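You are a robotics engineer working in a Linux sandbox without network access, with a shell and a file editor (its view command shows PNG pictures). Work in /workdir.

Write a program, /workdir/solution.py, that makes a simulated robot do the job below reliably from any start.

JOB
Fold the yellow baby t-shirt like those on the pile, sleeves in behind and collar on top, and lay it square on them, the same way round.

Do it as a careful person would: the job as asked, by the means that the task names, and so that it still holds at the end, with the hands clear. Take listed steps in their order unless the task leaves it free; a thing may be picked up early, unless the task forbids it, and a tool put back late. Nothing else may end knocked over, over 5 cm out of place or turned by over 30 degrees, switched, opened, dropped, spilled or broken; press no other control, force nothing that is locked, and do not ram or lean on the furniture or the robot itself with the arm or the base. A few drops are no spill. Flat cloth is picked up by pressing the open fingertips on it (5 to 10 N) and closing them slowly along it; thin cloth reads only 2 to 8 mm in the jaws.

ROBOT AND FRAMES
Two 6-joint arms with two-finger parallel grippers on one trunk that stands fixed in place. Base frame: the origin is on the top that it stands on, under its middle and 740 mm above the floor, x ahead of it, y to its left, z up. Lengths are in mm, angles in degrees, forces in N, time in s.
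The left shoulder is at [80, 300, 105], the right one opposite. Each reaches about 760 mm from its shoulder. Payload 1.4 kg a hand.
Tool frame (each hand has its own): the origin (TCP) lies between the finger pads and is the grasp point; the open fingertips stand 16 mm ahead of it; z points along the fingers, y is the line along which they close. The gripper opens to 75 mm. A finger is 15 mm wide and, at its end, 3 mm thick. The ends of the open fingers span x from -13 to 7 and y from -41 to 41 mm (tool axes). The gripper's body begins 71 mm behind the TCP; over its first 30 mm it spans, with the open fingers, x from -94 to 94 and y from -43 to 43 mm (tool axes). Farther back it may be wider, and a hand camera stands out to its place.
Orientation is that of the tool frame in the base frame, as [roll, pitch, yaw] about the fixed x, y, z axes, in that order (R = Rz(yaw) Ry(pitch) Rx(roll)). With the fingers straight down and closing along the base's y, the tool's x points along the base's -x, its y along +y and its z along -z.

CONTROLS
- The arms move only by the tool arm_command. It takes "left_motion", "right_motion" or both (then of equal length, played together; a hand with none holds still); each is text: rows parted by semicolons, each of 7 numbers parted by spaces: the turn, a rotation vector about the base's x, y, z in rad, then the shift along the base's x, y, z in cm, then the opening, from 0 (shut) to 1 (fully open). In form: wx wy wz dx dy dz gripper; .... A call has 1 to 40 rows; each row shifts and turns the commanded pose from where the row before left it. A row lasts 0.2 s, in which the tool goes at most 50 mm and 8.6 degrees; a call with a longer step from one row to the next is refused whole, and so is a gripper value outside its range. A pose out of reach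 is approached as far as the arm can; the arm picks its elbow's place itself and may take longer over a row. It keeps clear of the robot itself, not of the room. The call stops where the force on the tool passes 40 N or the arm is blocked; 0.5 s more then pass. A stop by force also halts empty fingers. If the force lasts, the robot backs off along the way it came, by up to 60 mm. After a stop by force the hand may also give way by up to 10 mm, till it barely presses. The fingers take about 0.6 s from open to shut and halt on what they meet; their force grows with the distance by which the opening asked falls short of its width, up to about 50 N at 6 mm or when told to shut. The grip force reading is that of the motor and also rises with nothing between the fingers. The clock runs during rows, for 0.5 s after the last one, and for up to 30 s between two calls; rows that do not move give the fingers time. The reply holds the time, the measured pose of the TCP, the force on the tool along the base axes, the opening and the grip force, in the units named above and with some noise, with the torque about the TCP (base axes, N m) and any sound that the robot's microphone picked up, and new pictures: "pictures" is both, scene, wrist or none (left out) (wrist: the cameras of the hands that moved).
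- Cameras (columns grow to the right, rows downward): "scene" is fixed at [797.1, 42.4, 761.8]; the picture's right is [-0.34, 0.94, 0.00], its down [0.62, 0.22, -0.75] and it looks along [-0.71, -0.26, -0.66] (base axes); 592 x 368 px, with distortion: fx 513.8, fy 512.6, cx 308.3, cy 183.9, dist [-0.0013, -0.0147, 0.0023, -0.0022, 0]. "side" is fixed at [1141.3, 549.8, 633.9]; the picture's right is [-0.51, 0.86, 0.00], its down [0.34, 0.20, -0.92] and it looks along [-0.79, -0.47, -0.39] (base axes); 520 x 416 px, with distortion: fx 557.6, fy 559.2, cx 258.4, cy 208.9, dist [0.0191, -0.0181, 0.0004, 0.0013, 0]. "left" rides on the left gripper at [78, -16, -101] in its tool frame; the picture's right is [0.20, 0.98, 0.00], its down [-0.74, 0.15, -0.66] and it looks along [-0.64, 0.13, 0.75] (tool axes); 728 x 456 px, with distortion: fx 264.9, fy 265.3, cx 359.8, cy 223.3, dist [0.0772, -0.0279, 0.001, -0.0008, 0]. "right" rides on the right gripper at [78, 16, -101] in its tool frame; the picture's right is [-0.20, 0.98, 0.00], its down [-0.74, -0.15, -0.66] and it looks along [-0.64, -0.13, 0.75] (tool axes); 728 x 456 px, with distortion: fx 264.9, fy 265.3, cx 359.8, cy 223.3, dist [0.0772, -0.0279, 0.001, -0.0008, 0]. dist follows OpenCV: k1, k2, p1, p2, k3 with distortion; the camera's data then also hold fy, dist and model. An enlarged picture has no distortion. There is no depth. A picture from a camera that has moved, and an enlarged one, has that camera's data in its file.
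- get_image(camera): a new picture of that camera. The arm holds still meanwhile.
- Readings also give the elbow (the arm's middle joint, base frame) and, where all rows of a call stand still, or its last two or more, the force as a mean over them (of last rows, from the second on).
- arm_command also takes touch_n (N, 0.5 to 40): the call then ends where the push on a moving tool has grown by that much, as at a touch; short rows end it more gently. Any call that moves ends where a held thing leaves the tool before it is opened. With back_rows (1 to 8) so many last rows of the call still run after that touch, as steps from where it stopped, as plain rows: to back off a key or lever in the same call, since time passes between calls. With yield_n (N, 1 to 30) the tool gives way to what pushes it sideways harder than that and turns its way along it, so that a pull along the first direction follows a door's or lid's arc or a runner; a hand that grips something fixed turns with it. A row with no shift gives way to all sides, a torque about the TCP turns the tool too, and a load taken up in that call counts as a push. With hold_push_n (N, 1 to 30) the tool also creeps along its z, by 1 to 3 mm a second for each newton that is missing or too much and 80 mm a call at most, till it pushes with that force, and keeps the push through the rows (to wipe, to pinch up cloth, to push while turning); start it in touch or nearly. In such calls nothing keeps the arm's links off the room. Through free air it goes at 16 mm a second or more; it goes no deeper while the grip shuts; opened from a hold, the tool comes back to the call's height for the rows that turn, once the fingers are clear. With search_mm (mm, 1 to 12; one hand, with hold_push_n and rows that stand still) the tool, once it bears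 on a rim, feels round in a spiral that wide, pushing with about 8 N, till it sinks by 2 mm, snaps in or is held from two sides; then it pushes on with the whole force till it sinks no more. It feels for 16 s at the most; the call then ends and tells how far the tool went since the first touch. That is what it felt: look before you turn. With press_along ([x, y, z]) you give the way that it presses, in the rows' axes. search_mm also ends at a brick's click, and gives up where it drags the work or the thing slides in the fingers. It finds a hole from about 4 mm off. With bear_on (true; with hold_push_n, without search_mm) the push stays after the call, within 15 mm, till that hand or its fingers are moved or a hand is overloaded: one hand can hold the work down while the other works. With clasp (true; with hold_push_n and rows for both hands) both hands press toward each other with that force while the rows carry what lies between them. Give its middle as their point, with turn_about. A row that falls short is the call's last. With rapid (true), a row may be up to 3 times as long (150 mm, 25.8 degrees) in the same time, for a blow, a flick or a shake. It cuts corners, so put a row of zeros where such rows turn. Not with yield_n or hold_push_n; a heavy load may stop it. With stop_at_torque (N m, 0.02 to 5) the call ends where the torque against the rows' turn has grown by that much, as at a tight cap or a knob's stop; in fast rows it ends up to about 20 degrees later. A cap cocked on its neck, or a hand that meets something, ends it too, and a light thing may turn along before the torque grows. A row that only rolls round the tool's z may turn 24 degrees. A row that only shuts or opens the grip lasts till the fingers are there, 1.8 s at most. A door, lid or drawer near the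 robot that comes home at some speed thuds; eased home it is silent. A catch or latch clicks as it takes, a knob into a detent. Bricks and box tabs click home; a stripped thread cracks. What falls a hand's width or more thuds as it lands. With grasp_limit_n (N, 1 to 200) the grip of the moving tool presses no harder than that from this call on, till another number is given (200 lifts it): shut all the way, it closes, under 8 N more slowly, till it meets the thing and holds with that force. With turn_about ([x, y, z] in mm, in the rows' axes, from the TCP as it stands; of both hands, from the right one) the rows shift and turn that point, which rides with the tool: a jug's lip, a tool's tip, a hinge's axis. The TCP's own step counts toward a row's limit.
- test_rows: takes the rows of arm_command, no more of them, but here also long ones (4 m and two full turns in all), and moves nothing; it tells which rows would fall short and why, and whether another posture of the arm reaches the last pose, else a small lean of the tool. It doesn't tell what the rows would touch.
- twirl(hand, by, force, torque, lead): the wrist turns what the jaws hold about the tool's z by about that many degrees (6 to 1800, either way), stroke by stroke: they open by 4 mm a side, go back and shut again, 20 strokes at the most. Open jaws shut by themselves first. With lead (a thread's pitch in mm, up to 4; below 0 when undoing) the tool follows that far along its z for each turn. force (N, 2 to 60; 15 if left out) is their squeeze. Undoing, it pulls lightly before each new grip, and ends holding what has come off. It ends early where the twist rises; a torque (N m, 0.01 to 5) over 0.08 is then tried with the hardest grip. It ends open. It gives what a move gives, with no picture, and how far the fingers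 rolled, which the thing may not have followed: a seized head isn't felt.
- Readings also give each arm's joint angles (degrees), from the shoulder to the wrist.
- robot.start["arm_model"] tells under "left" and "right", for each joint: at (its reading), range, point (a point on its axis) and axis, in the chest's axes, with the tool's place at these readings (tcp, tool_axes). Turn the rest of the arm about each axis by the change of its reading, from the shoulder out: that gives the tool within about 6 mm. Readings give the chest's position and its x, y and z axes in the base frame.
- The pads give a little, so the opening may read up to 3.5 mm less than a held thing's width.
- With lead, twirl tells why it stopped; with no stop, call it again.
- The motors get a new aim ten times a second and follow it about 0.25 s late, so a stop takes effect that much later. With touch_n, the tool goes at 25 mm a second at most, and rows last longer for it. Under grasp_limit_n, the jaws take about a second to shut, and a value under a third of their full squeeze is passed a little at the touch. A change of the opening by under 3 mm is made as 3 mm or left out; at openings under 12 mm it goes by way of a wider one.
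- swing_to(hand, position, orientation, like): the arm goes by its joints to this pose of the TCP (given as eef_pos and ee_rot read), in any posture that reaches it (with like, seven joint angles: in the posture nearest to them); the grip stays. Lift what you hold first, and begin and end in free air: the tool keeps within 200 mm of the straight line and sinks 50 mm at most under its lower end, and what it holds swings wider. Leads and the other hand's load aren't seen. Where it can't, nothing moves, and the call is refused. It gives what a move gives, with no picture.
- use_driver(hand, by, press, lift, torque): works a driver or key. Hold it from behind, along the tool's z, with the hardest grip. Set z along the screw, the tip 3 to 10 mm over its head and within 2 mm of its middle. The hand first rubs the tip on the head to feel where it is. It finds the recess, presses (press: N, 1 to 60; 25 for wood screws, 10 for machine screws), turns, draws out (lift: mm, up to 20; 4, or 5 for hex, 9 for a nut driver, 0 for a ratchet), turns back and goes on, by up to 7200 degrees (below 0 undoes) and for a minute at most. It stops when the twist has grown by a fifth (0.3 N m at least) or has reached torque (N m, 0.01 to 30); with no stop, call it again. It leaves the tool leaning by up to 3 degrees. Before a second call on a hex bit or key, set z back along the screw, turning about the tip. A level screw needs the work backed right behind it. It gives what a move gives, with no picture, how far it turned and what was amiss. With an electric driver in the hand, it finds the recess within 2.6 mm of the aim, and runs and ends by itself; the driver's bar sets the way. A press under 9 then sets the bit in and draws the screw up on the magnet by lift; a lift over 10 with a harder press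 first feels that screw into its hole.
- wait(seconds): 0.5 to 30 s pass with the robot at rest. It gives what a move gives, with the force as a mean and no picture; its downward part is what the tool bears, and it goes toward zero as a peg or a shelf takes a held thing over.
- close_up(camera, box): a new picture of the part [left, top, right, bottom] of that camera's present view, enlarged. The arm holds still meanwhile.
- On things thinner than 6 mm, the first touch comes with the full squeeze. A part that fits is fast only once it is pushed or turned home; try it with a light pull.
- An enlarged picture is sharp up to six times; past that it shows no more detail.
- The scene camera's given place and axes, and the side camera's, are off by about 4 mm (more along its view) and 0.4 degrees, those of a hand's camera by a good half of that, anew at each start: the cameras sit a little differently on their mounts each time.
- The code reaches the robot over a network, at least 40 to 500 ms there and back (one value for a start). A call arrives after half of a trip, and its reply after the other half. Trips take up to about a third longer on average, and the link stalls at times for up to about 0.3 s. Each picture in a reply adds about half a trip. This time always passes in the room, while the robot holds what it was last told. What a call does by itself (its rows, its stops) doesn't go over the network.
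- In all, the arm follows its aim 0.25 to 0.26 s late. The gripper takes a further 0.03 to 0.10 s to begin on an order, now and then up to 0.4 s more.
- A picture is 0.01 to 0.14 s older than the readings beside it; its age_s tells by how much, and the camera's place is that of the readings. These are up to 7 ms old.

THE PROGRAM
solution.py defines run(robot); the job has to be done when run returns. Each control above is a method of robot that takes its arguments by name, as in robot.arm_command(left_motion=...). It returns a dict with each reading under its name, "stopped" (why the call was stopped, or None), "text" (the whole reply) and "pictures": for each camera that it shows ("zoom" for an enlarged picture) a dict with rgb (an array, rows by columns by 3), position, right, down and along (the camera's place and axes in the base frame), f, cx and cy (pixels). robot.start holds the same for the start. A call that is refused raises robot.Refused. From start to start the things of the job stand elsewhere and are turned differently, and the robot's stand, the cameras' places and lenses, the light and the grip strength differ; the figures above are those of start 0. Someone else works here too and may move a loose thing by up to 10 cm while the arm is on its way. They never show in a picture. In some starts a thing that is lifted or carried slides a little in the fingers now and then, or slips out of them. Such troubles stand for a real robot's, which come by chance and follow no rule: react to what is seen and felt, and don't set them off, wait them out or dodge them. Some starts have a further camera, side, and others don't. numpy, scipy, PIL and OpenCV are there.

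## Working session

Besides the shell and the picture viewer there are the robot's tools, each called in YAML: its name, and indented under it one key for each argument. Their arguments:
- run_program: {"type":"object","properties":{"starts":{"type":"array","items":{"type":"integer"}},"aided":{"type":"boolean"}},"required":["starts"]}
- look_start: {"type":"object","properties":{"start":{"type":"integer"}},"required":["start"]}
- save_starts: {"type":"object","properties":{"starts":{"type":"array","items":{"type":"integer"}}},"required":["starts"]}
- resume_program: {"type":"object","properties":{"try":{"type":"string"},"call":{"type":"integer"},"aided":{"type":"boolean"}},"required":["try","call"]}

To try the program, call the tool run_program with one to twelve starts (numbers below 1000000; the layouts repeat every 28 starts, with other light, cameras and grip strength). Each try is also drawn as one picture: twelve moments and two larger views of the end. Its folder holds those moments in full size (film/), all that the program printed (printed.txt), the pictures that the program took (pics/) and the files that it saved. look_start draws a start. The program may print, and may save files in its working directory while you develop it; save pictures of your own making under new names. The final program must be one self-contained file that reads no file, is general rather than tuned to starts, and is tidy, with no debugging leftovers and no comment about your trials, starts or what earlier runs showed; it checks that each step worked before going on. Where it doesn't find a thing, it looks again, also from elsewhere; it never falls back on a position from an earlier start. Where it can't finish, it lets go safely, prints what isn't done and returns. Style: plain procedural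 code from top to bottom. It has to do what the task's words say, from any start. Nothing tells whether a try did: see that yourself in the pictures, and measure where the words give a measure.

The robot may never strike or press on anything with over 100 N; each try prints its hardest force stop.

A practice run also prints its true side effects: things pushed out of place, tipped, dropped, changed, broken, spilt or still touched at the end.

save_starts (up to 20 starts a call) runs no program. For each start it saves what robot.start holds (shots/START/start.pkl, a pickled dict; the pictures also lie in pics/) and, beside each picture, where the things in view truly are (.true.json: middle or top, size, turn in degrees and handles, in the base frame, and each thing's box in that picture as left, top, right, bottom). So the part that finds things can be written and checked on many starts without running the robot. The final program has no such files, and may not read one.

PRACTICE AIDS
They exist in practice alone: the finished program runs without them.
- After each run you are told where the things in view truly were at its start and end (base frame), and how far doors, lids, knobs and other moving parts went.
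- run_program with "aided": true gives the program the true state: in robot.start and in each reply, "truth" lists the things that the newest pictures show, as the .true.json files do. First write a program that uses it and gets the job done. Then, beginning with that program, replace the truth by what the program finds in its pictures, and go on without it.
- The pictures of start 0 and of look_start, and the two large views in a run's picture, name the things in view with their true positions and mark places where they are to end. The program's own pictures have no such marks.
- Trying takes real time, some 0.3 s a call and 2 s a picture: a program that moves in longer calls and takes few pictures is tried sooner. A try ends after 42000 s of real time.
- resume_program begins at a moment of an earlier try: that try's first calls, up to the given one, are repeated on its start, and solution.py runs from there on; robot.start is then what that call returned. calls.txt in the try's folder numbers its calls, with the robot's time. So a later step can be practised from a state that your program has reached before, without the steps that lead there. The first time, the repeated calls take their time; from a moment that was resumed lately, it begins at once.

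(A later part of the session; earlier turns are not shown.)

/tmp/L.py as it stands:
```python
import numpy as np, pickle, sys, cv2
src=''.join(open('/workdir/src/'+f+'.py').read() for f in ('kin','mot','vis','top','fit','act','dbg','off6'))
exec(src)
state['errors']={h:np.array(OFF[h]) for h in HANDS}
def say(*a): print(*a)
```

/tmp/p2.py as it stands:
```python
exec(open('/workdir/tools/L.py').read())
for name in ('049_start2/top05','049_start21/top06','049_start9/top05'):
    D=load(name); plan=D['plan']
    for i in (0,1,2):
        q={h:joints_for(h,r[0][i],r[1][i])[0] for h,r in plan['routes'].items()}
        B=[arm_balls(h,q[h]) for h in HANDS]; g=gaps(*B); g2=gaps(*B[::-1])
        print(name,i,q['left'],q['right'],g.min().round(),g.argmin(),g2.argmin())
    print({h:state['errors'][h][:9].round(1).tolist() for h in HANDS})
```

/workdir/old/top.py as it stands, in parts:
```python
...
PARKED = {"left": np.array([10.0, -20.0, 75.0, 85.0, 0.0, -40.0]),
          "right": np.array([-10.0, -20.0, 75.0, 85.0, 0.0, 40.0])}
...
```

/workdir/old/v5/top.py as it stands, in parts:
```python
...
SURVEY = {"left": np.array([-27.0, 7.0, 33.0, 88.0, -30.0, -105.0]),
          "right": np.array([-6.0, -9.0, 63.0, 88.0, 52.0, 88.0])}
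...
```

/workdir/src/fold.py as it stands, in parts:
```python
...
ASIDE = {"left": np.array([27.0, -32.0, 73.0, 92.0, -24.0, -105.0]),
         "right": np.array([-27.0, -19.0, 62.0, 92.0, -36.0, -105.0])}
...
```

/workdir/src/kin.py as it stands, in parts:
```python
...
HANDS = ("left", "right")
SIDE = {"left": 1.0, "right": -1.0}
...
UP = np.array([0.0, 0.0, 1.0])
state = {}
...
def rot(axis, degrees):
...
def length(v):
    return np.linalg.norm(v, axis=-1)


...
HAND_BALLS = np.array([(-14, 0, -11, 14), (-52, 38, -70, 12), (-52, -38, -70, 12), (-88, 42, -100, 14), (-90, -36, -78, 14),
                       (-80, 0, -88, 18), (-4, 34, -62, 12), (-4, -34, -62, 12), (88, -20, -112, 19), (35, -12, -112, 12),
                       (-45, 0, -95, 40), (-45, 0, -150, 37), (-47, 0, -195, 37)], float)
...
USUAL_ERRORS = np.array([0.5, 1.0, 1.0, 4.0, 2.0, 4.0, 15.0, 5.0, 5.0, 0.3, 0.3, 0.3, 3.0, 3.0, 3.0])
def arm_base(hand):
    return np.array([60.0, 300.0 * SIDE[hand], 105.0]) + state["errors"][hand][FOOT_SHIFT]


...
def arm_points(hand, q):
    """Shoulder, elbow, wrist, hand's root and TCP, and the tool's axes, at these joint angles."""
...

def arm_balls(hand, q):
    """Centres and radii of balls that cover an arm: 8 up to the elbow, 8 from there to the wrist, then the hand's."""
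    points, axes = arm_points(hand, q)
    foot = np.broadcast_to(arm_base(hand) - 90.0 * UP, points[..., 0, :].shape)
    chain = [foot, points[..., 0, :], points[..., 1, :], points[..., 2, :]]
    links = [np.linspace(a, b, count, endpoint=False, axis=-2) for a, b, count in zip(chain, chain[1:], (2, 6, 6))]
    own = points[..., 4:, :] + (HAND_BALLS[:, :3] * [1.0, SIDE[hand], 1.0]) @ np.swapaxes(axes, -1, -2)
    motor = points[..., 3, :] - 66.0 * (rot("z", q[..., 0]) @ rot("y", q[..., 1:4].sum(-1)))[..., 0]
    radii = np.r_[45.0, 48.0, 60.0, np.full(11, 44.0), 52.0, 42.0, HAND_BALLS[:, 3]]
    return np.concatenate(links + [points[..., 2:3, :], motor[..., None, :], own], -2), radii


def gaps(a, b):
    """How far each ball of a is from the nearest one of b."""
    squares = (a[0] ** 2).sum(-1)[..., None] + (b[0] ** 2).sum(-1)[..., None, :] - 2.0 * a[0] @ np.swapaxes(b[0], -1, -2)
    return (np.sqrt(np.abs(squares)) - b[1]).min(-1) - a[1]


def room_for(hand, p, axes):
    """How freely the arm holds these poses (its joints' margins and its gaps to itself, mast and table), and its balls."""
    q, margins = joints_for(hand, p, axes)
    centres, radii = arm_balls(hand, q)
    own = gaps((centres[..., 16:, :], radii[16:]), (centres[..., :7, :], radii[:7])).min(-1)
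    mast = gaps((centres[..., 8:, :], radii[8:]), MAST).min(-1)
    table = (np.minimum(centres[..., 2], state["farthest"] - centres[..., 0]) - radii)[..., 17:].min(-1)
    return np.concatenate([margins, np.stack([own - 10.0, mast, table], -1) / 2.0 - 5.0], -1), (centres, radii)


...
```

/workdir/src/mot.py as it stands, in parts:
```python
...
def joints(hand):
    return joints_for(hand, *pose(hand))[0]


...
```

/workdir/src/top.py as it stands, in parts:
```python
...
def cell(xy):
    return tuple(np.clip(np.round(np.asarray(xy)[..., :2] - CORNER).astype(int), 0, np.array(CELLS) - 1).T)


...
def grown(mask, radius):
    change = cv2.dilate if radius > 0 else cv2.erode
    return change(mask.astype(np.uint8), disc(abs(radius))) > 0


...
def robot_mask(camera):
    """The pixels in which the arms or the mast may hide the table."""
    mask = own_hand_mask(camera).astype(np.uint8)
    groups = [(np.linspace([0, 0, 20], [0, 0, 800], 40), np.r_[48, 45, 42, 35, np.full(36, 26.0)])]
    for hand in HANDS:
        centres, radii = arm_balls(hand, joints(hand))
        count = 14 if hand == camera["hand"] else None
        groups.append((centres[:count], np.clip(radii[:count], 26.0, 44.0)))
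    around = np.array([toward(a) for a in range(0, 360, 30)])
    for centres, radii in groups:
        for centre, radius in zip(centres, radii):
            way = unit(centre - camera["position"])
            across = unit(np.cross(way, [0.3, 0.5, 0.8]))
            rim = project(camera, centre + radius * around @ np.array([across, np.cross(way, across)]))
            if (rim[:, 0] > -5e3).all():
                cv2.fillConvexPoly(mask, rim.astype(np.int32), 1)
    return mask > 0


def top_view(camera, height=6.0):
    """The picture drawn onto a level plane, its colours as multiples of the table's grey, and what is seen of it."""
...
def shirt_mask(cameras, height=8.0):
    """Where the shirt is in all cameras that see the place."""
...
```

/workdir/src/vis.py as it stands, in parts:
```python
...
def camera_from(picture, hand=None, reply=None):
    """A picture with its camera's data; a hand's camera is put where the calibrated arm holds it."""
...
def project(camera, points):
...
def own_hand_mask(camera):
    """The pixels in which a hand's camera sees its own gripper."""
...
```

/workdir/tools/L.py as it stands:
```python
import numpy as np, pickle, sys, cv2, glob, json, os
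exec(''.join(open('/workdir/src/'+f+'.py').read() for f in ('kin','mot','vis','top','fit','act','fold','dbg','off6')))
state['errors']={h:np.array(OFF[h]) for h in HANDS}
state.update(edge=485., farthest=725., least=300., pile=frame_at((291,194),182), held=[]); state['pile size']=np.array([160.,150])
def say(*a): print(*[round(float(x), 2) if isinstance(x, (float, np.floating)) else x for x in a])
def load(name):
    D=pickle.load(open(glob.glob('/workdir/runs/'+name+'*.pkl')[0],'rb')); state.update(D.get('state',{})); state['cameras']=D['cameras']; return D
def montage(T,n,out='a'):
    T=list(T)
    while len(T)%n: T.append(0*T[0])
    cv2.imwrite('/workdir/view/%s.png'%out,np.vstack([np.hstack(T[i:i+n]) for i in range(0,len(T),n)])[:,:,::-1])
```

View /workdir/view/a.png

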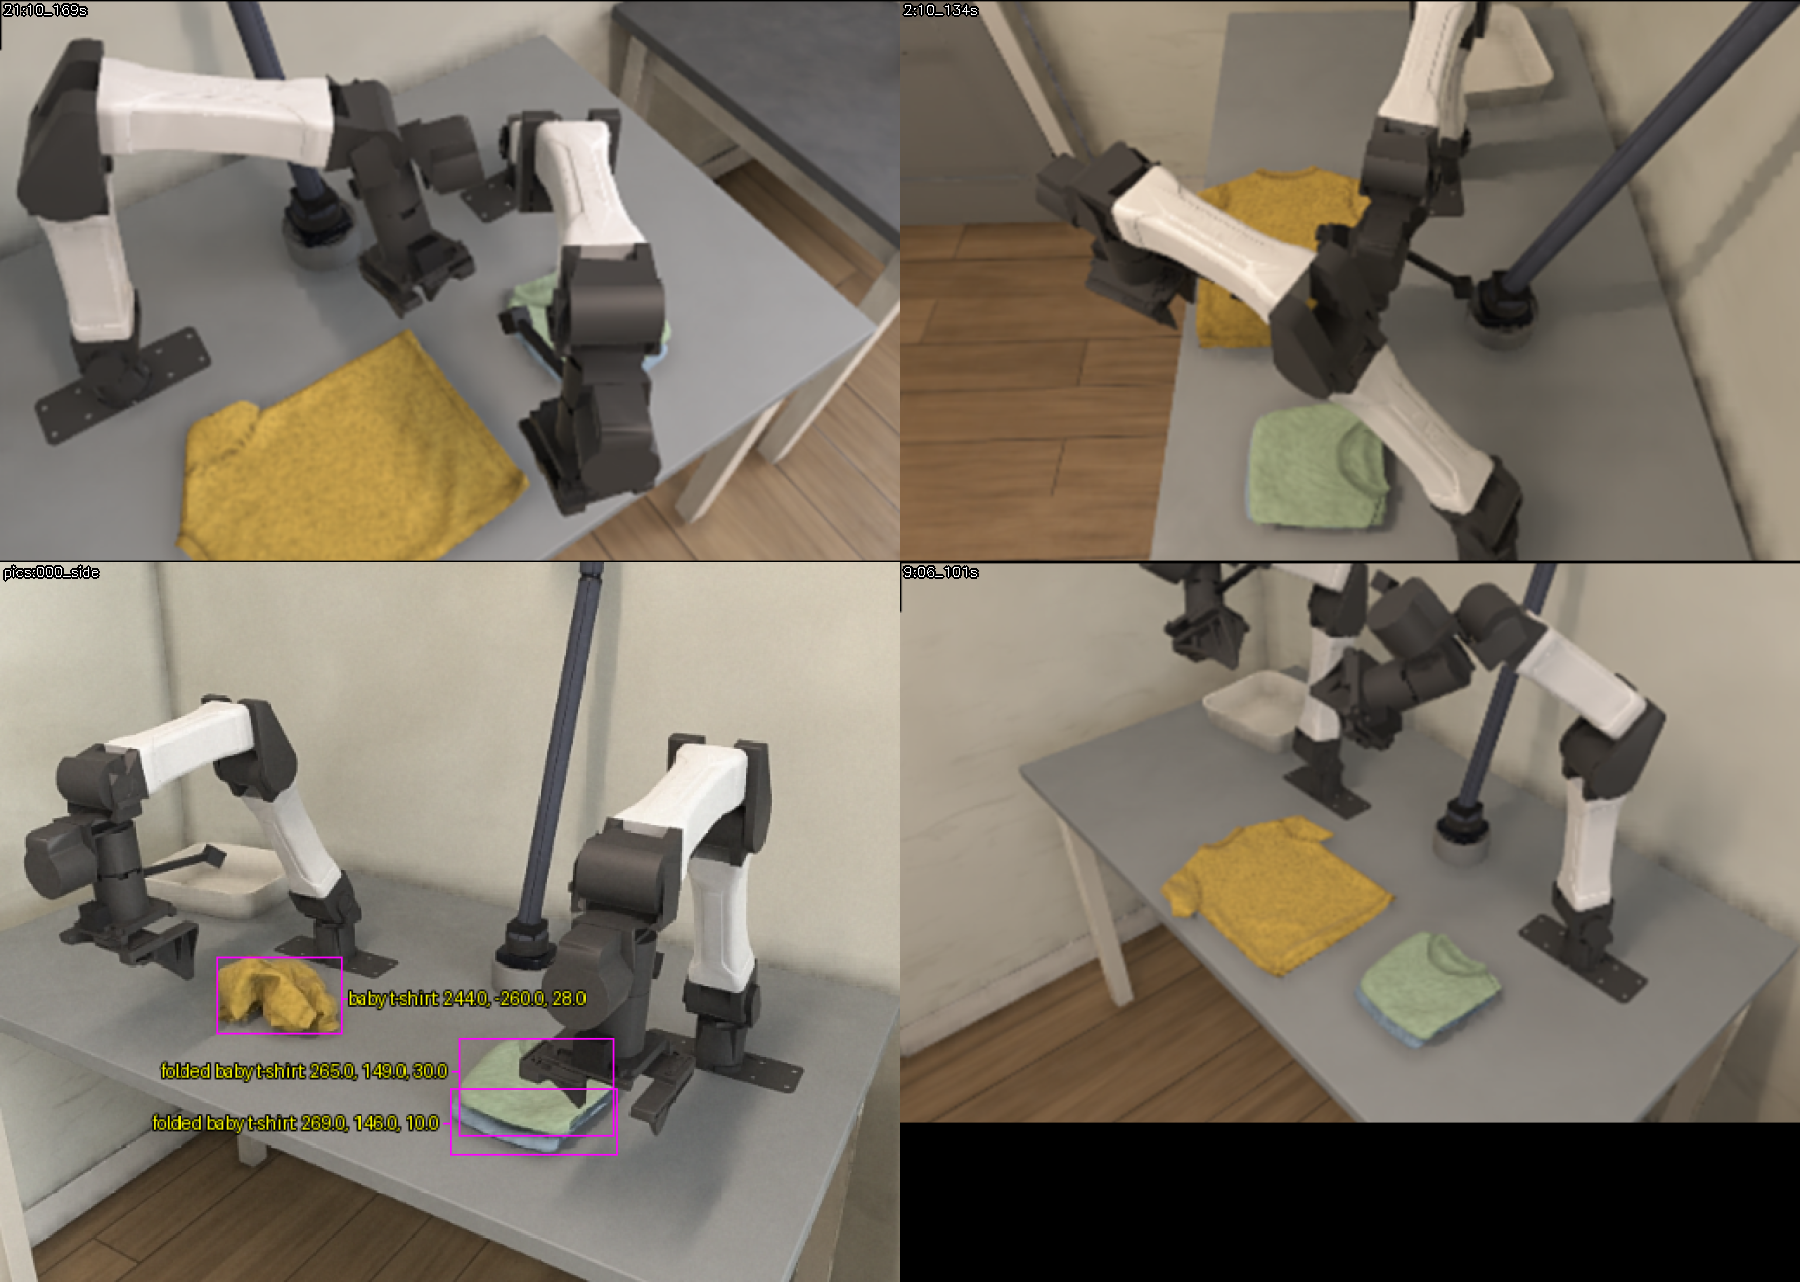

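```bash
cd /workdir && python3 - <<'E'
s=open('src/kin.py').read()
a=s.index('def arm_balls'); b=s.index('def gaps')
s=s[:a]+'''def arm_balls(hand, q):
    """Centres and radii of balls that cover an arm: 9 up to the elbow, 8 from there to the wrist, then the hand's."""
    points, axes = arm_points(hand, q)
    shoulder, elbow, wrist, root, tcp = np.moveaxis(points, -2, 0)
    plane = rot("z", q[..., 0])
    foot = np.broadcast_to(arm_base(hand) - 90.0 * UP, shoulder.shape)
    bracket = wrist - 240.0 * (plane @ rot("y", q[..., 1:3].sum(-1) + 13.0))[..., 2]
    motor = root - 72.0 * (plane @ rot("y", q[..., 1:4].sum(-1)))[..., 0]
    links = [np.linspace(a, b, count, axis=-2) for a, b, count in (
        (foot, (foot + shoulder) / 2, 2), (shoulder, elbow, 7), (bracket, wrist, 7), (motor, motor, 1))]
    own = tcp[..., None, :] + (HAND_BALLS[:, :3] * [1.0, SIDE[hand], 1.0]) @ np.swapaxes(axes, -1, -2)
    radii = np.r_[45.0, 48.0, 60.0, np.full(5, 44.0), 58.0, 56.0, np.full(5, 42.0), 52.0, 46.0, HAND_BALLS[:, 3]]
    return np.concatenate(links + [own], -2), radii


'''+s[b:]
s=s.replace('centres[..., 16:, :], radii[16:]','centres[..., 17:, :], radii[17:]').replace('[..., 17:].min(-1)\n    return np.concatenate([margins','[..., 18:].min(-1)\n    return np.concatenate([margins')
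open('src/kin.py','w').write(s)
s=open('src/top.py').read()
s=s.replace('count = 14 if','count = 15 if')
open('src/top.py','w').write(s)
E
cat > /tmp/p3.py <<'E'
exec(open('/workdir/tools/L.py').read())
state['errors']={h:0*USUAL_ERRORS for h in HANDS}
T=[]
for s,c in ((0,'side'),(2,'scene')):
    r=pickle.load(open('/workdir/shots/%d/start.pkl'%s,'rb')); state['last']=r
    state['errors']=load('049_start%d/top03'%s)['state']['errors']
    cam=camera_from(r['pictures'][c]); im=cv2.resize(cam['rgb'],None,fx=2,fy=2,interpolation=cv2.INTER_CUBIC)
    for h in HANDS:
        for p,rad in zip(*arm_balls(h,joints(h))):
            u,v=project(cam,p); cv2.circle(im,(int(2*u),int(2*v)),int(2*rad*cam['lens'][0,0]/length(p-cam['position'])),(255,0,0),1)
    T.append(cv2.resize(im,(1000,int(1000*im.shape[0]/im.shape[1]))))
H=max(t.shape[0] for t in T); montage([np.pad(t,((0,H-t.shape[0]),(0,0),(0,0))) for t in T],2)
for n,P in (('S',SURVEY),('A',ASIDE),('P',PARKED)):
  for h in HANDS:
    pts,ax=arm_points(h,P[h]); print(n,h,pts[-1]+ax@[78,-16*SIDE[h],-101],100*ax@[-.64,.13*SIDE[h],.75],100*ax@[.2*SIDE[h],.98,0])
E
OPENBLAS_NUM_THREADS=1 python3 /tmp/p3.py; OPENBLAS_NUM_THREADS=1 python3 /tmp/p2.py | grep -v "^{"
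```

```text
S left [266.  51. 551.] [ 56. -14. -81.] [-82.  -1. -57.]
S right [ 277. -200.  504.] [ 53.  14. -83.] [ 84. -19.  50.]
A left [242. 253. 493.] [ 32.  42. -84.] [-48. -70. -53.]
A right [ 139. -497.  508.] [ 64. -23. -73.] [-67.  29. -68.]
P left [242. 292. 338.] [ 50.  80. -31.] [-81.  31. -50.]
P right [ 247. -292.  336.] [ 50. -80. -31.] [81. 31. 50.]
049_start2/top05 0 [-36.  47.  32.  93.  -4.  -7.] [ 72.  12.  84.  76. -25.  74.] 1.0 8 16
049_start2/top05 1 [-37.  49.  39.  85.  -2.  -7.] [ 71.  17.  89.  69. -23.  75.] 2.0 8 16
049_start2/top05 2 [-37.  50.  44.  81.  -1.  -7.] [ 71.  19.  92.  65. -23.  75.] 15.0 8 16
049_start21/top06 0 [-36.  45.  34.  95.  -2. -17.] [ 69.  11.  86.  74. -21.  64.] 1.0 8 16
049_start21/top06 1 [-36.  45.  47.  84.  -1. -17.] [ 69.  15.  91.  66. -20.  65.] 11.0 8 16
049_start21/top06 2 [-36.  45.  51.  79.  -1. -17.] [ 69.  17.  95.  61. -20.  65.] 25.0 8 16
049_start9/top05 0 [-36.  47.  32.  91.  -4.  -7.] [ 70.  12.  86.  73. -26.  74.] 1.0 8 16
049_start9/top05 1 [-37.  47.  43.  82.  -1.  -7.] [ 69.  18.  89.  68. -25.  76.] 4.0 8 16
049_start9/top05 2 [-37.  48.  47.  77.  -1.  -7.] [ 69.  21.  92.  64. -25.  76.] 17.0 8 16
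```

View /workdir/view/a.png

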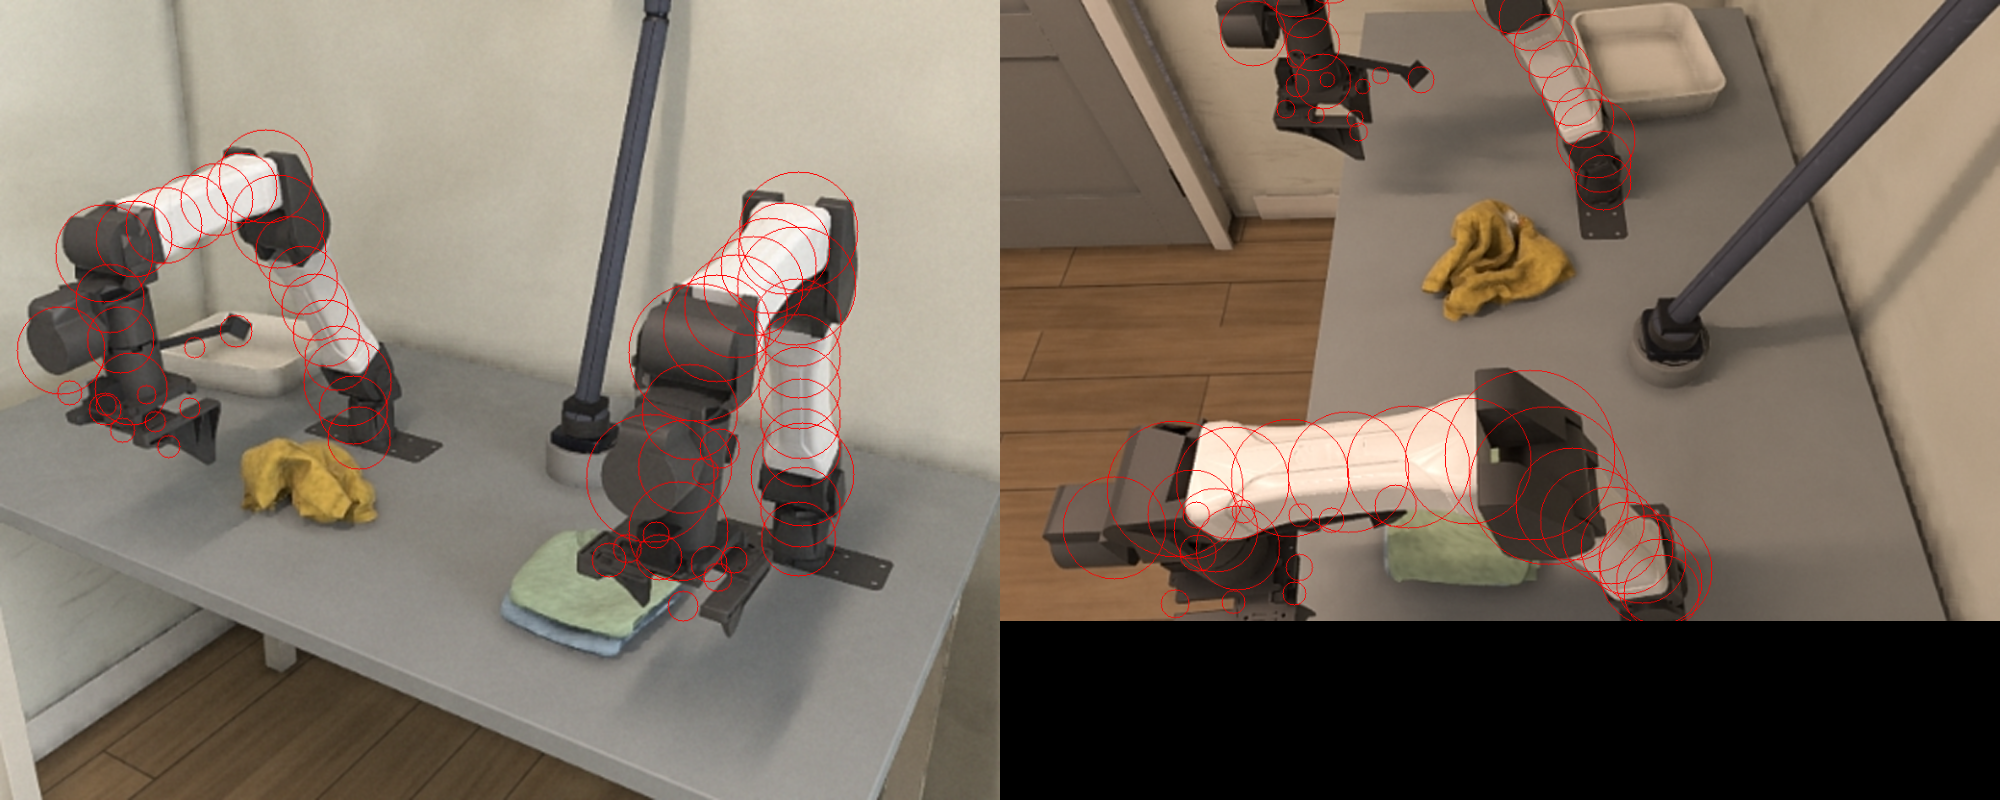

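```bash
cd /workdir && cat > /tmp/p4.py <<'E'
exec(open('/workdir/tools/L.py').read())
T=[]
def sh(rgb,mask,seen,marks):
    im = np.clip(rgb * 125*(0.5+0.5*seen[...,None]), 0, 255).astype(np.uint8).copy()
    im[mask & ~grown(mask, -1)] = (255, 0, 255)
    for m in marks: c=cell(m); cv2.circle(im,(int(c[1]),int(c[0])),3,(255,0,0),-1)
    (x0, y0), (x1, y1) = cell([60, -560]), cell([540, 240]); return im[x0:x1, y0:y1][::-1, ::-1]
for name in ('049_start7/top05','049_start0/top02','049_start12/top06'):
    D=load(name); mask=shirt_mask(D['cameras'])
    for c in D['cameras']:
        rgb,seen=top_view(c); T.append(sh(rgb,mask,seen,state['truth']['own_corners']))
montage(T,2)
E
OPENBLAS_NUM_THREADS=1 python3 /tmp/p4.py
```

```text
(no output)
```

View /workdir/view/a.png

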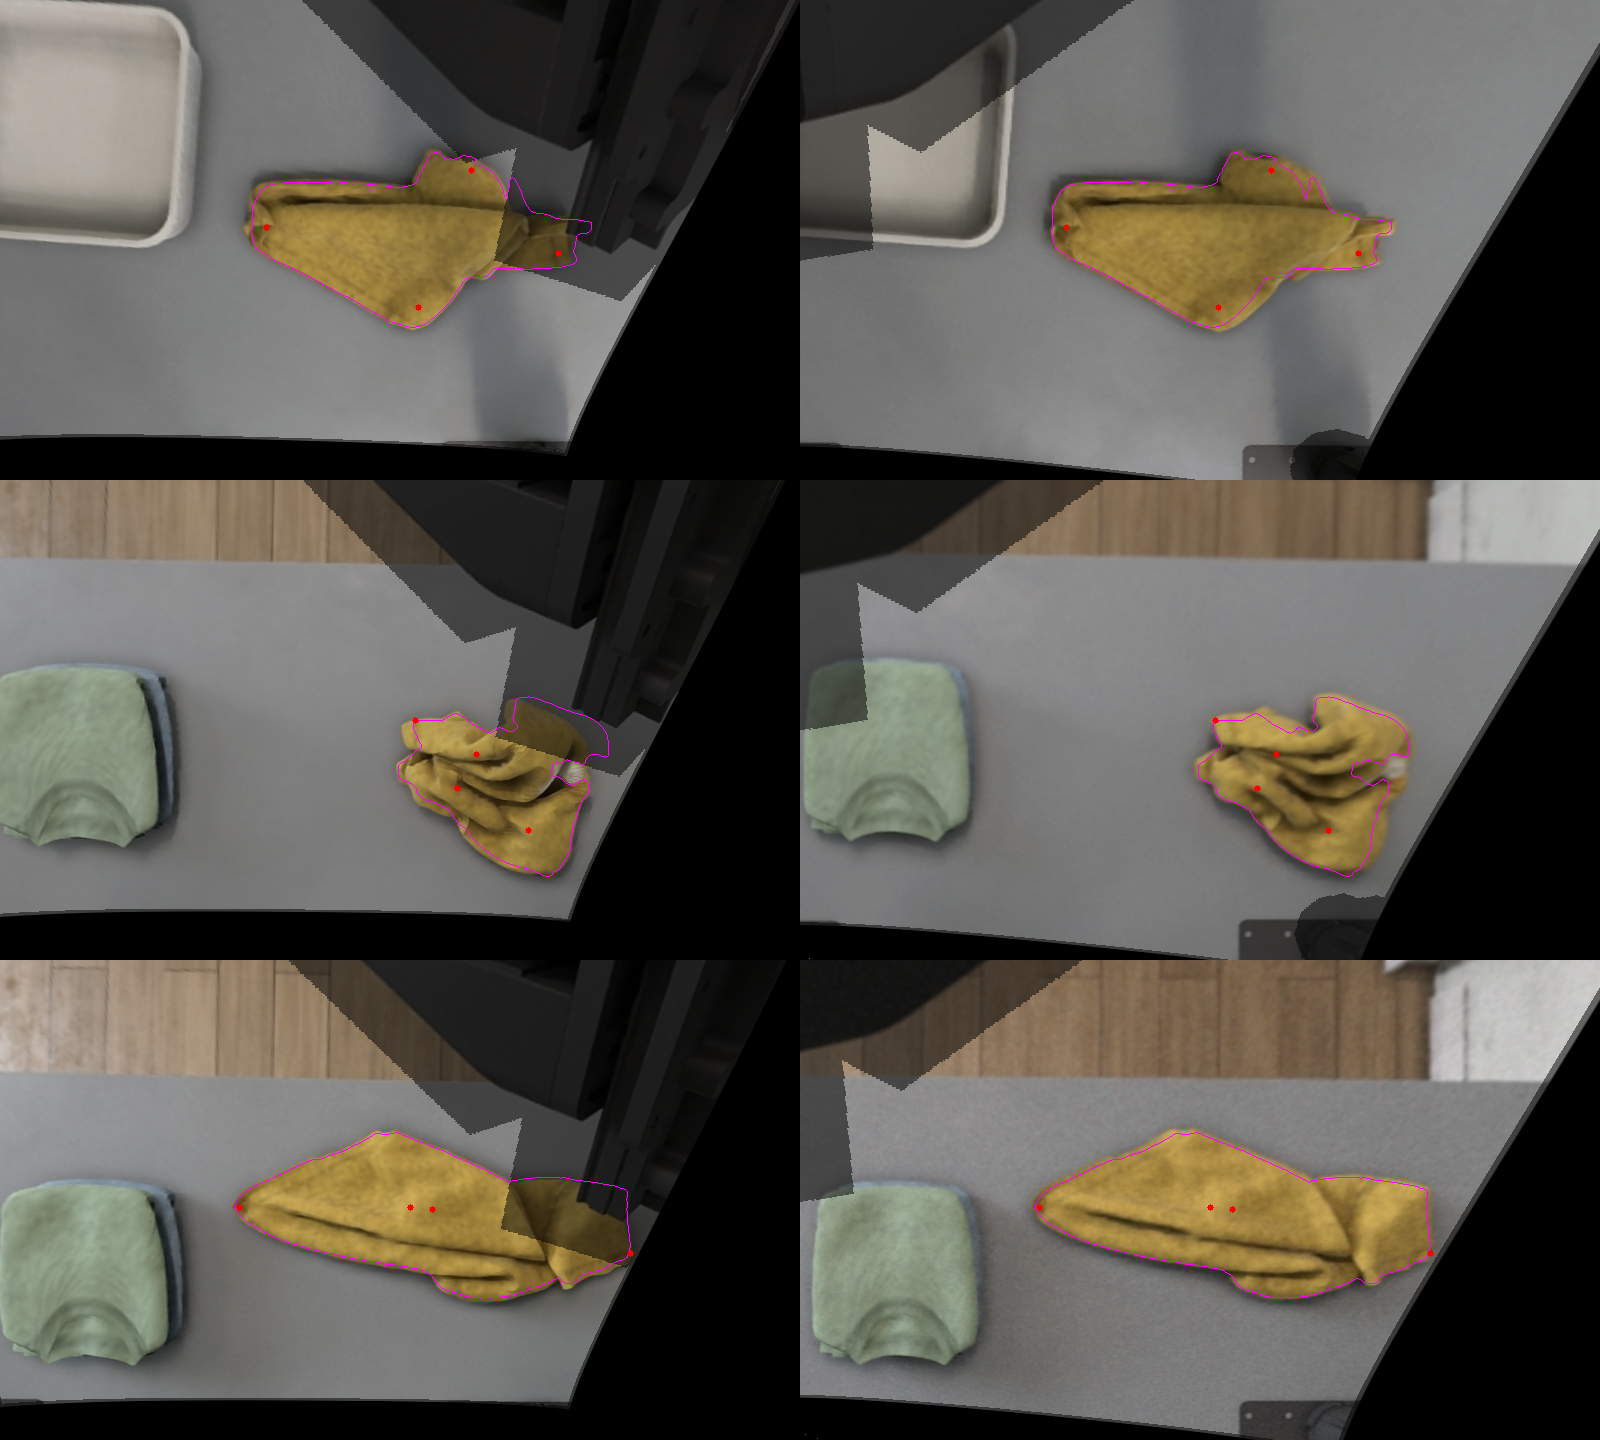

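```bash
cd /workdir && cat > /tmp/p5.py <<'E'
exec(open('/workdir/tools/L.py').read())
D=load('049_start0/top02'); cams={c['hand']:c for c in D['cameras']}
state['errors']={h:0*USUAL_ERRORS for h in HANDS}; state['farthest']=575.
rng=np.random.default_rng(0)
def fake(h,q):
    c=dict(cams[h]); p,a=c['tool']; pts,ax=arm_points(h,q); R=ax@a.T
    c.update(position=pts[-1]+R@(c['position']-p),axes=c['axes']@R.T); return c,pts[-1],ax
own={h:grown(own_hand_mask(cams[h]),8) for h in HANDS}
def score(h,q,region,want):
    c,p,ax=fake(h,q); m,balls=room_for(h,p,ax)
    uv=project(c,region); ok=(uv[:,0]>12)&(uv[:,0]<716)&(uv[:,1]>12)&(uv[:,1]<444)
    u=np.clip(uv.astype(int),0,[727,455]); ok&=~own[h][u[:,1],u[:,0]]
    return ok.mean()*100-length(c['position']-want)/12+min(m.min()-9,0)*3, ok.mean(), c['position'], m.min()
for h,ys,want in (('right',(-540,100),(290,-330,500)),('left',(-360,300),(280,20,520))):
    region=np.array([(x,y,5.) for x in range(80,541,20) for y in range(*ys,20)]); res=[]
    for k in range(10):
        q=rng.uniform([-50,-30,20,60,-60,-105],[50,30,90,90,60,105]); s=score(h,q,region,want)
        for i in range(500):
            n=np.round(q+rng.normal(0,12*(1-i/520),6)*(rng.random(6)<.5)); t=score(h,n,region,want)
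            if t[0]>s[0]: q,s=n,t
        res.append((s[0],q,s))
    for r in sorted(res,key=lambda r:-r[0])[:5]: print(h,round(r[0]),r[1],round(r[2][1],2),r[2][2],round(r[2][3]))
E
OPENBLAS_NUM_THREADS=1 python3 /tmp/p5.py
```

```text
right 64 [-61. -27. 101.  90.  42. 106.] 0.77 [ 266. -418.  383.] 9
right 64 [-62. -20.  96.  90.  40. 106.] 0.78 [ 280. -449.  381.] 9
right 62 [-67. -22. 108.  90.  49.  93.] 0.77 [ 251. -434.  348.] 10
right 55 [  24.  -19.   58.   90.  -10. -105.] 0.56 [ 285. -343.  492.] 10
right 54 [  28.  -21.   60.   89.  -13. -105.] 0.55 [ 276. -335.  495.] 10
left 75 [ -17.    2.   38.   90.  -35. -105.] 0.82 [277.  99. 556.] 10
left 70 [  7. -11.  56.  90. -56. -94.] 0.86 [244. 202. 550.] 9
left 67 [-27.  -6.  42.  89. -42. -82.] 0.8 [153. 104. 545.] 10
left 66 [-17.  -6.  47.  88. -53. -77.] 0.79 [179. 135. 536.] 12
left 66 [-44. -19.  56.  88. -34. -69.] 0.87 [ 54. 123. 496.] 12
```

```bash
cd /workdir && sed -i '/^for h,ys,want/,$d' /tmp/p5.py && cat >> /tmp/p5.py <<'E'
T=[]
for h,q in (('left',SURVEY['left']),('left',[-17,2,38,90,-35,-105]),('left',[-30,0,46,90,-35,-95]),('right',SURVEY['right']),('right',[-30,-12,70,90,48,105]),('right',[-42,-18,80,90,45,106]),('right',[28,-21,60,89,-13,-105]),('right',[-61,-27,101,90,42,106]),('right',[10,-15,65,90,-25,-105])):
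    c,p,ax=fake(h,np.array(q,float)); c['hidden']=own[h]; rgb,seen=top_view(c); im=np.dstack([seen*150]*3).astype(np.uint8)
    for x in range(100,600,100): im[cell([x,0])[0]]=(0,0,255)
    for y in range(-600,400,100): im[:,cell([0,y])[1]]=(255,0,0) if y==0 else (0,0,255)
    k=cell(c['position']); cv2.circle(im,(int(k[1]),int(k[0])),8,(0,255,0),-1); print(h,q,c['position'])
    T.append(cv2.resize(im[60:,140:1100][::-1,::-1],None,fx=.5,fy=.5,interpolation=cv2.INTER_AREA))
montage(T,3)
E
OPENBLAS_NUM_THREADS=1 python3 /tmp/p5.py
```

```text
left [ -27.    7.   33.   88.  -30. -105.] [267.  50. 550.]
left [-17, 2, 38, 90, -35, -105] [277.  99. 556.]
left [-30, 0, 46, 90, -35, -95] [217.  55. 518.]
right [-6. -9. 63. 88. 52. 88.] [ 273. -200.  512.]
right [-30, -12, 70, 90, 48, 105] [ 324. -314.  498.]
right [-42, -18, 80, 90, 45, 106] [ 307. -359.  466.]
right [28, -21, 60, 89, -13, -105] [ 276. -335.  495.]
right [-61, -27, 101, 90, 42, 106] [ 266. -418.  383.]
right [10, -15, 65, 90, -25, -105] [ 285. -398.  474.]
```

View /workdir/view/a.png

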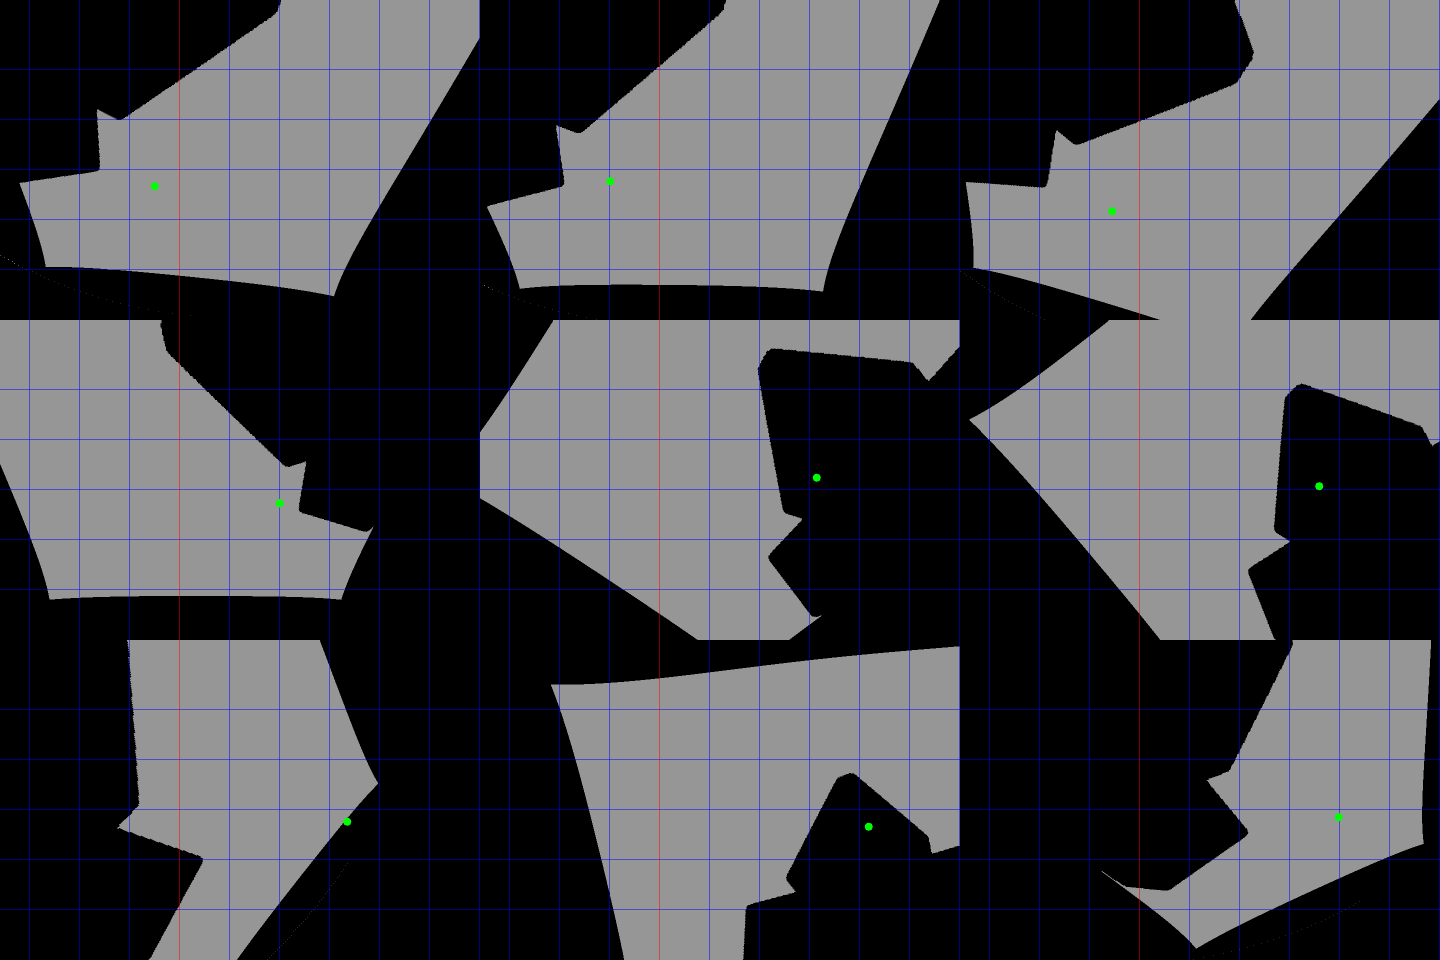

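```bash
cd /workdir && sed -i '/^T=\[\]/,$d' /tmp/p5.py && cp /tmp/p5.py /tmp/p5base.py && cat >> /tmp/p5.py <<'E'
T=[]
for h,ys,want in (('right',(-500,-130),(270,-300,520)),('right',(-500,0),(270,-300,520))):
    region=np.array([(x,y,5.) for x in range(110,501,20) for y in range(*ys,20)]); res=[]
    for k in range(24):
        q=rng.uniform([-50,-50,20,60,-70,-105],[50,30,90,90,70,105]); s=score(h,q,region,want)
        for i in range(700):
            n=np.round(q+rng.normal(0,14*(1-i/730),6)*(rng.random(6)<.6)); t=score(h,n,region,want)
            if t[0]+100*t[1]>s[0]+100*s[1]: q,s=n,t
        res.append((s[0]+100*s[1],q,s))
    for r in sorted(res,key=lambda r:-r[0])[:12:2]:
        print(h,round(r[0]),r[1],round(r[2][1],2),r[2][2],round(r[2][3]))
        c,p,ax=fake(h,r[1]); c['hidden']=own[h]; rgb,seen=top_view(c); im=np.dstack([seen*150]*3).astype(np.uint8)
        for x in range(100,600,100): im[cell([x,0])[0]]=(0,0,255)
        for y in range(-600,400,100): im[:,cell([0,y])[1]]=(255,0,0) if y==0 else (0,0,255)
        k=cell(c['position']); cv2.circle(im,(int(k[1]),int(k[0])),8,(0,255,0),-1)
        T.append(cv2.resize(im[60:,140:1100][::-1,::-1],None,fx=.3,fy=.3,interpolation=cv2.INTER_AREA))
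montage(T,6)
E
OPENBLAS_NUM_THREADS=1 python3 /tmp/p5.py
```

```text
right 172 [-12. -39.  73.  90.  10.  93.] 0.92 [ 185. -195.  477.] 10
right 171 [  4. -36.  70.  90.  -6. 105.] 0.91 [ 205. -183.  487.] 10
right 167 [   3.  -47.   82.   90.  -13. -106.] 0.92 [ 133. -428.  446.] 9
right 166 [   0.  -50.   83.   90.  -13. -105.] 0.92 [ 110. -432.  442.] 9
right 164 [ 21. -34.  77.  91. -27. -99.] 0.88 [ 199. -393.  461.] 8
right 160 [ -40.  -42.   78.   94.    7. -109.] 0.96 [  79. -463.  428.] 6
right 155 [ 46. -39.  73.  91.  -9.  91.] 0.9 [  71. -130.  449.] 8
right 154 [ 27. -47.  74.  90.   2.  89.] 0.88 [  60. -161.  465.] 10
right 154 [ 29. -44.  75.  90.   4.  87.] 0.88 [  67. -151.  457.] 10
right 153 [ 18. -48.  75.  91.   7.  88.] 0.88 [  66. -163.  463.] 9
right 152 [ 42. -54.  87.  88.  -5.  89.] 0.88 [  37. -164.  411.] 12
right 149 [ -44. -125.  111.  152.   54.  108.] 0.94 [ -9. -77. 221.] 9
```

View /workdir/view/a.png

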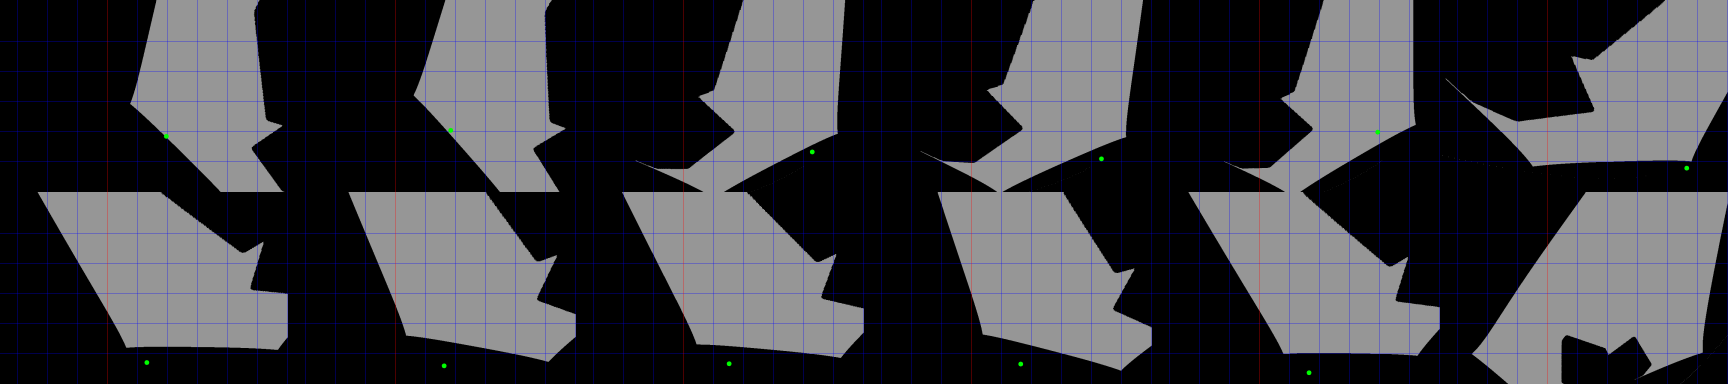

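```bash
cd /workdir && python3 -c "
import json,glob,numpy as np
for s in range(30):
    T={}
    for f in glob.glob('shots/%d/pics/*.true.json'%s):
        for t in json.load(open(f)): T[t['name']+str(t['centre'][2]>20)]=t
    b=[t for n,t in T.items() if 'basket' in n]; p=T.get('folded baby t-shirtTrue'); sh=[t for n,t in T.items() if n.startswith('baby')]
    print(s,'pile',p and (p['centre'][:2],p['yaw']),'shirt',sh and sh[0]['centre'][:2],'basket',b and (b[0]['centre'][:2],b[0]['yaw']), [n for n in T if 'shirt' not in n and 'basket' not in n])
"; cat tools/feas.py; cat /tmp/f1.py | head -30
```

```text
exec(open('/workdir/tools/L.py').read())
import time
R=[(0,122),(195,122),(195,162),(250,190),(295,103),(325,43),(315,0)]
SHIRT=np.array(R+[(u,-v) for u,v in R[::-1]],float)
def poly(frame,P): return cv2.fillPoly(np.zeros(CELLS,np.uint8),[np.round(out_of(frame,P)-CORNER)[:,::-1].astype(np.int32)],1)>0
def clipv(P,lo,hi): return np.c_[P[:,0],np.clip(P[:,1],lo,hi)]
PILES=[p for p in json.load(open('/workdir/tools/piles.json')) if len(p)>1]
def setup(p):
    state['pile']=frame_at(p[1:3],p[3]+90); state['pile size']=np.array([166.,152]); state['edge']=p[1]+200 if p[2]>0 else FARTHEST; state['farthest']=FARTHEST+150*(p[2]>0)
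state['errors']={h:np.zeros(15) for h in HANDS}
exec(open('/workdir/tools/feas.py').read())
def grab(plan,mask): state['plan']=plan; return False
sp=spread
def spread(mask): state['plan']=None
say=lambda *a:None
def c(plan):
    if not plan: return None
    j=next(iter(plan['jobs'].values())); return round(plan['cost']),int(length(j['stops'][j['marks'][5],:2]-j['stops'][-3,:2]))
for p in [PILES[i] for i in (0,3,7,10,12,25)]:
    setup(p); t=time.time(); F=folding_place(); out=[]
    H=frame_at((410,lane(200)),180); m=poly(H,SHIRT)
    for up in (True,False):
        d=lay_by_hem(m,H,up); out.append((d,c(state['plan'])))
    H=frame_at(out_of(aside(),(-18,0)),-90); m=poly(H,SHIRT)
    d=lay_by_hem(m,H,False); out.append((d,c(state['plan'])))
    m=poly(F,SHIRT)
    for up in (False,True):
        d=lay_by_hem(m,F,up); out.append((d,c(state['plan'])))
    A=(out_of(aside(),(380,0)),toward(90),60); B=(out_of(aside(),(-20,0)),toward(-90),60)
    print(p,out,c(first_plan(spreadings([A],True))),c(first_plan(spreadings([A,B],True))))Traceback (most recent call last):
  File "<string>", line 6, in <module>
    for t in json.load(open(f)): T[t['name']+str(t['centre'][2]>20)]=t
                                   ~^^^^^^^^
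TypeError: string indices must be integers, not 'str'
```

```bash
cd /workdir && python3 -c "
import json,glob,numpy as np
for s in range(28):
    T={}
    for f in glob.glob('shots/%d/pics/*.true.json'%s):
        for t in json.load(open(f))['things']: T[t['name']+str(t['centre'][2]>20)]=t
    b=[t for n,t in T.items() if 'basket' in n]; p=T.get('folded baby t-shirtTrue'); sh=[t for n,t in T.items() if n.startswith('baby')]
    I=lambda t:[int(v) for v in t['centre'][:2]+[t.get('yaw',0)]]
    print(s,'pile',p and I(p),'shirt',sh and I(sh[0])[:2],'basket',b and I(b[0]), *[n for n in T if 'shirt' not in n and 'basket' not in n])
"
```

```text
0 pile [265, 149, 90] shirt [244, -260] basket []
1 pile [275, 183, 97] shirt [275, -188] basket []
2 pile [259, 213, 91] shirt [227, -150] basket []
3 pile [320, 184, 92] shirt [311, -202] basket []
4 pile [232, 225, 95] shirt [229, -179] basket []
5 pile [239, 199, 91] shirt [190, -110] basket []
6 pile [275, 166, 95] shirt [324, -192] basket []
7 pile [125, -557, -89] shirt [222, -182] basket [421, 227, -82]
8 pile [270, 173, 87] shirt [229, -202] basket []
9 pile [288, 192, 90] shirt [275, -191] basket []
10 pile [223, 217, 90] shirt [198, -125] basket []
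11 pile [244, 263, 98] shirt [274, -42] basket []
12 pile [224, 141, 90] shirt [194, -146] basket []
13 pile [300, 166, 94] shirt [310, -201] basket []
14 pile [186, -504, -82] shirt [211, -153] basket [395, 307, -76]
15 pile [287, 167, 95] shirt [315, -203] basket []
16 pile [300, 190, 89] shirt [263, -129] basket []
17 pile [270, 141, 95] shirt [277, -228] basket []
18 pile [275, 144, 87] shirt [229, -177] basket []
19 pile [139, -537, -86] shirt [217, -186] basket [394, 261, -79]
20 pile [302, 163, 85] shirt [263, -246] basket []
21 pile [306, 208, 90] shirt [288, -178] basket []
22 pile [279, 180, 96] shirt [273, -189] basket []
23 pile None shirt [191, -113] basket [423, 254, -84]
24 pile [276, 258, 96] shirt [302, -123] basket []
25 pile [237, 199, 90] shirt [209, -160] basket []
26 pile [328, 161, 92] shirt [232, -226] basket []
27 pile [252, 256, 95] shirt [275, -105] basket []
```

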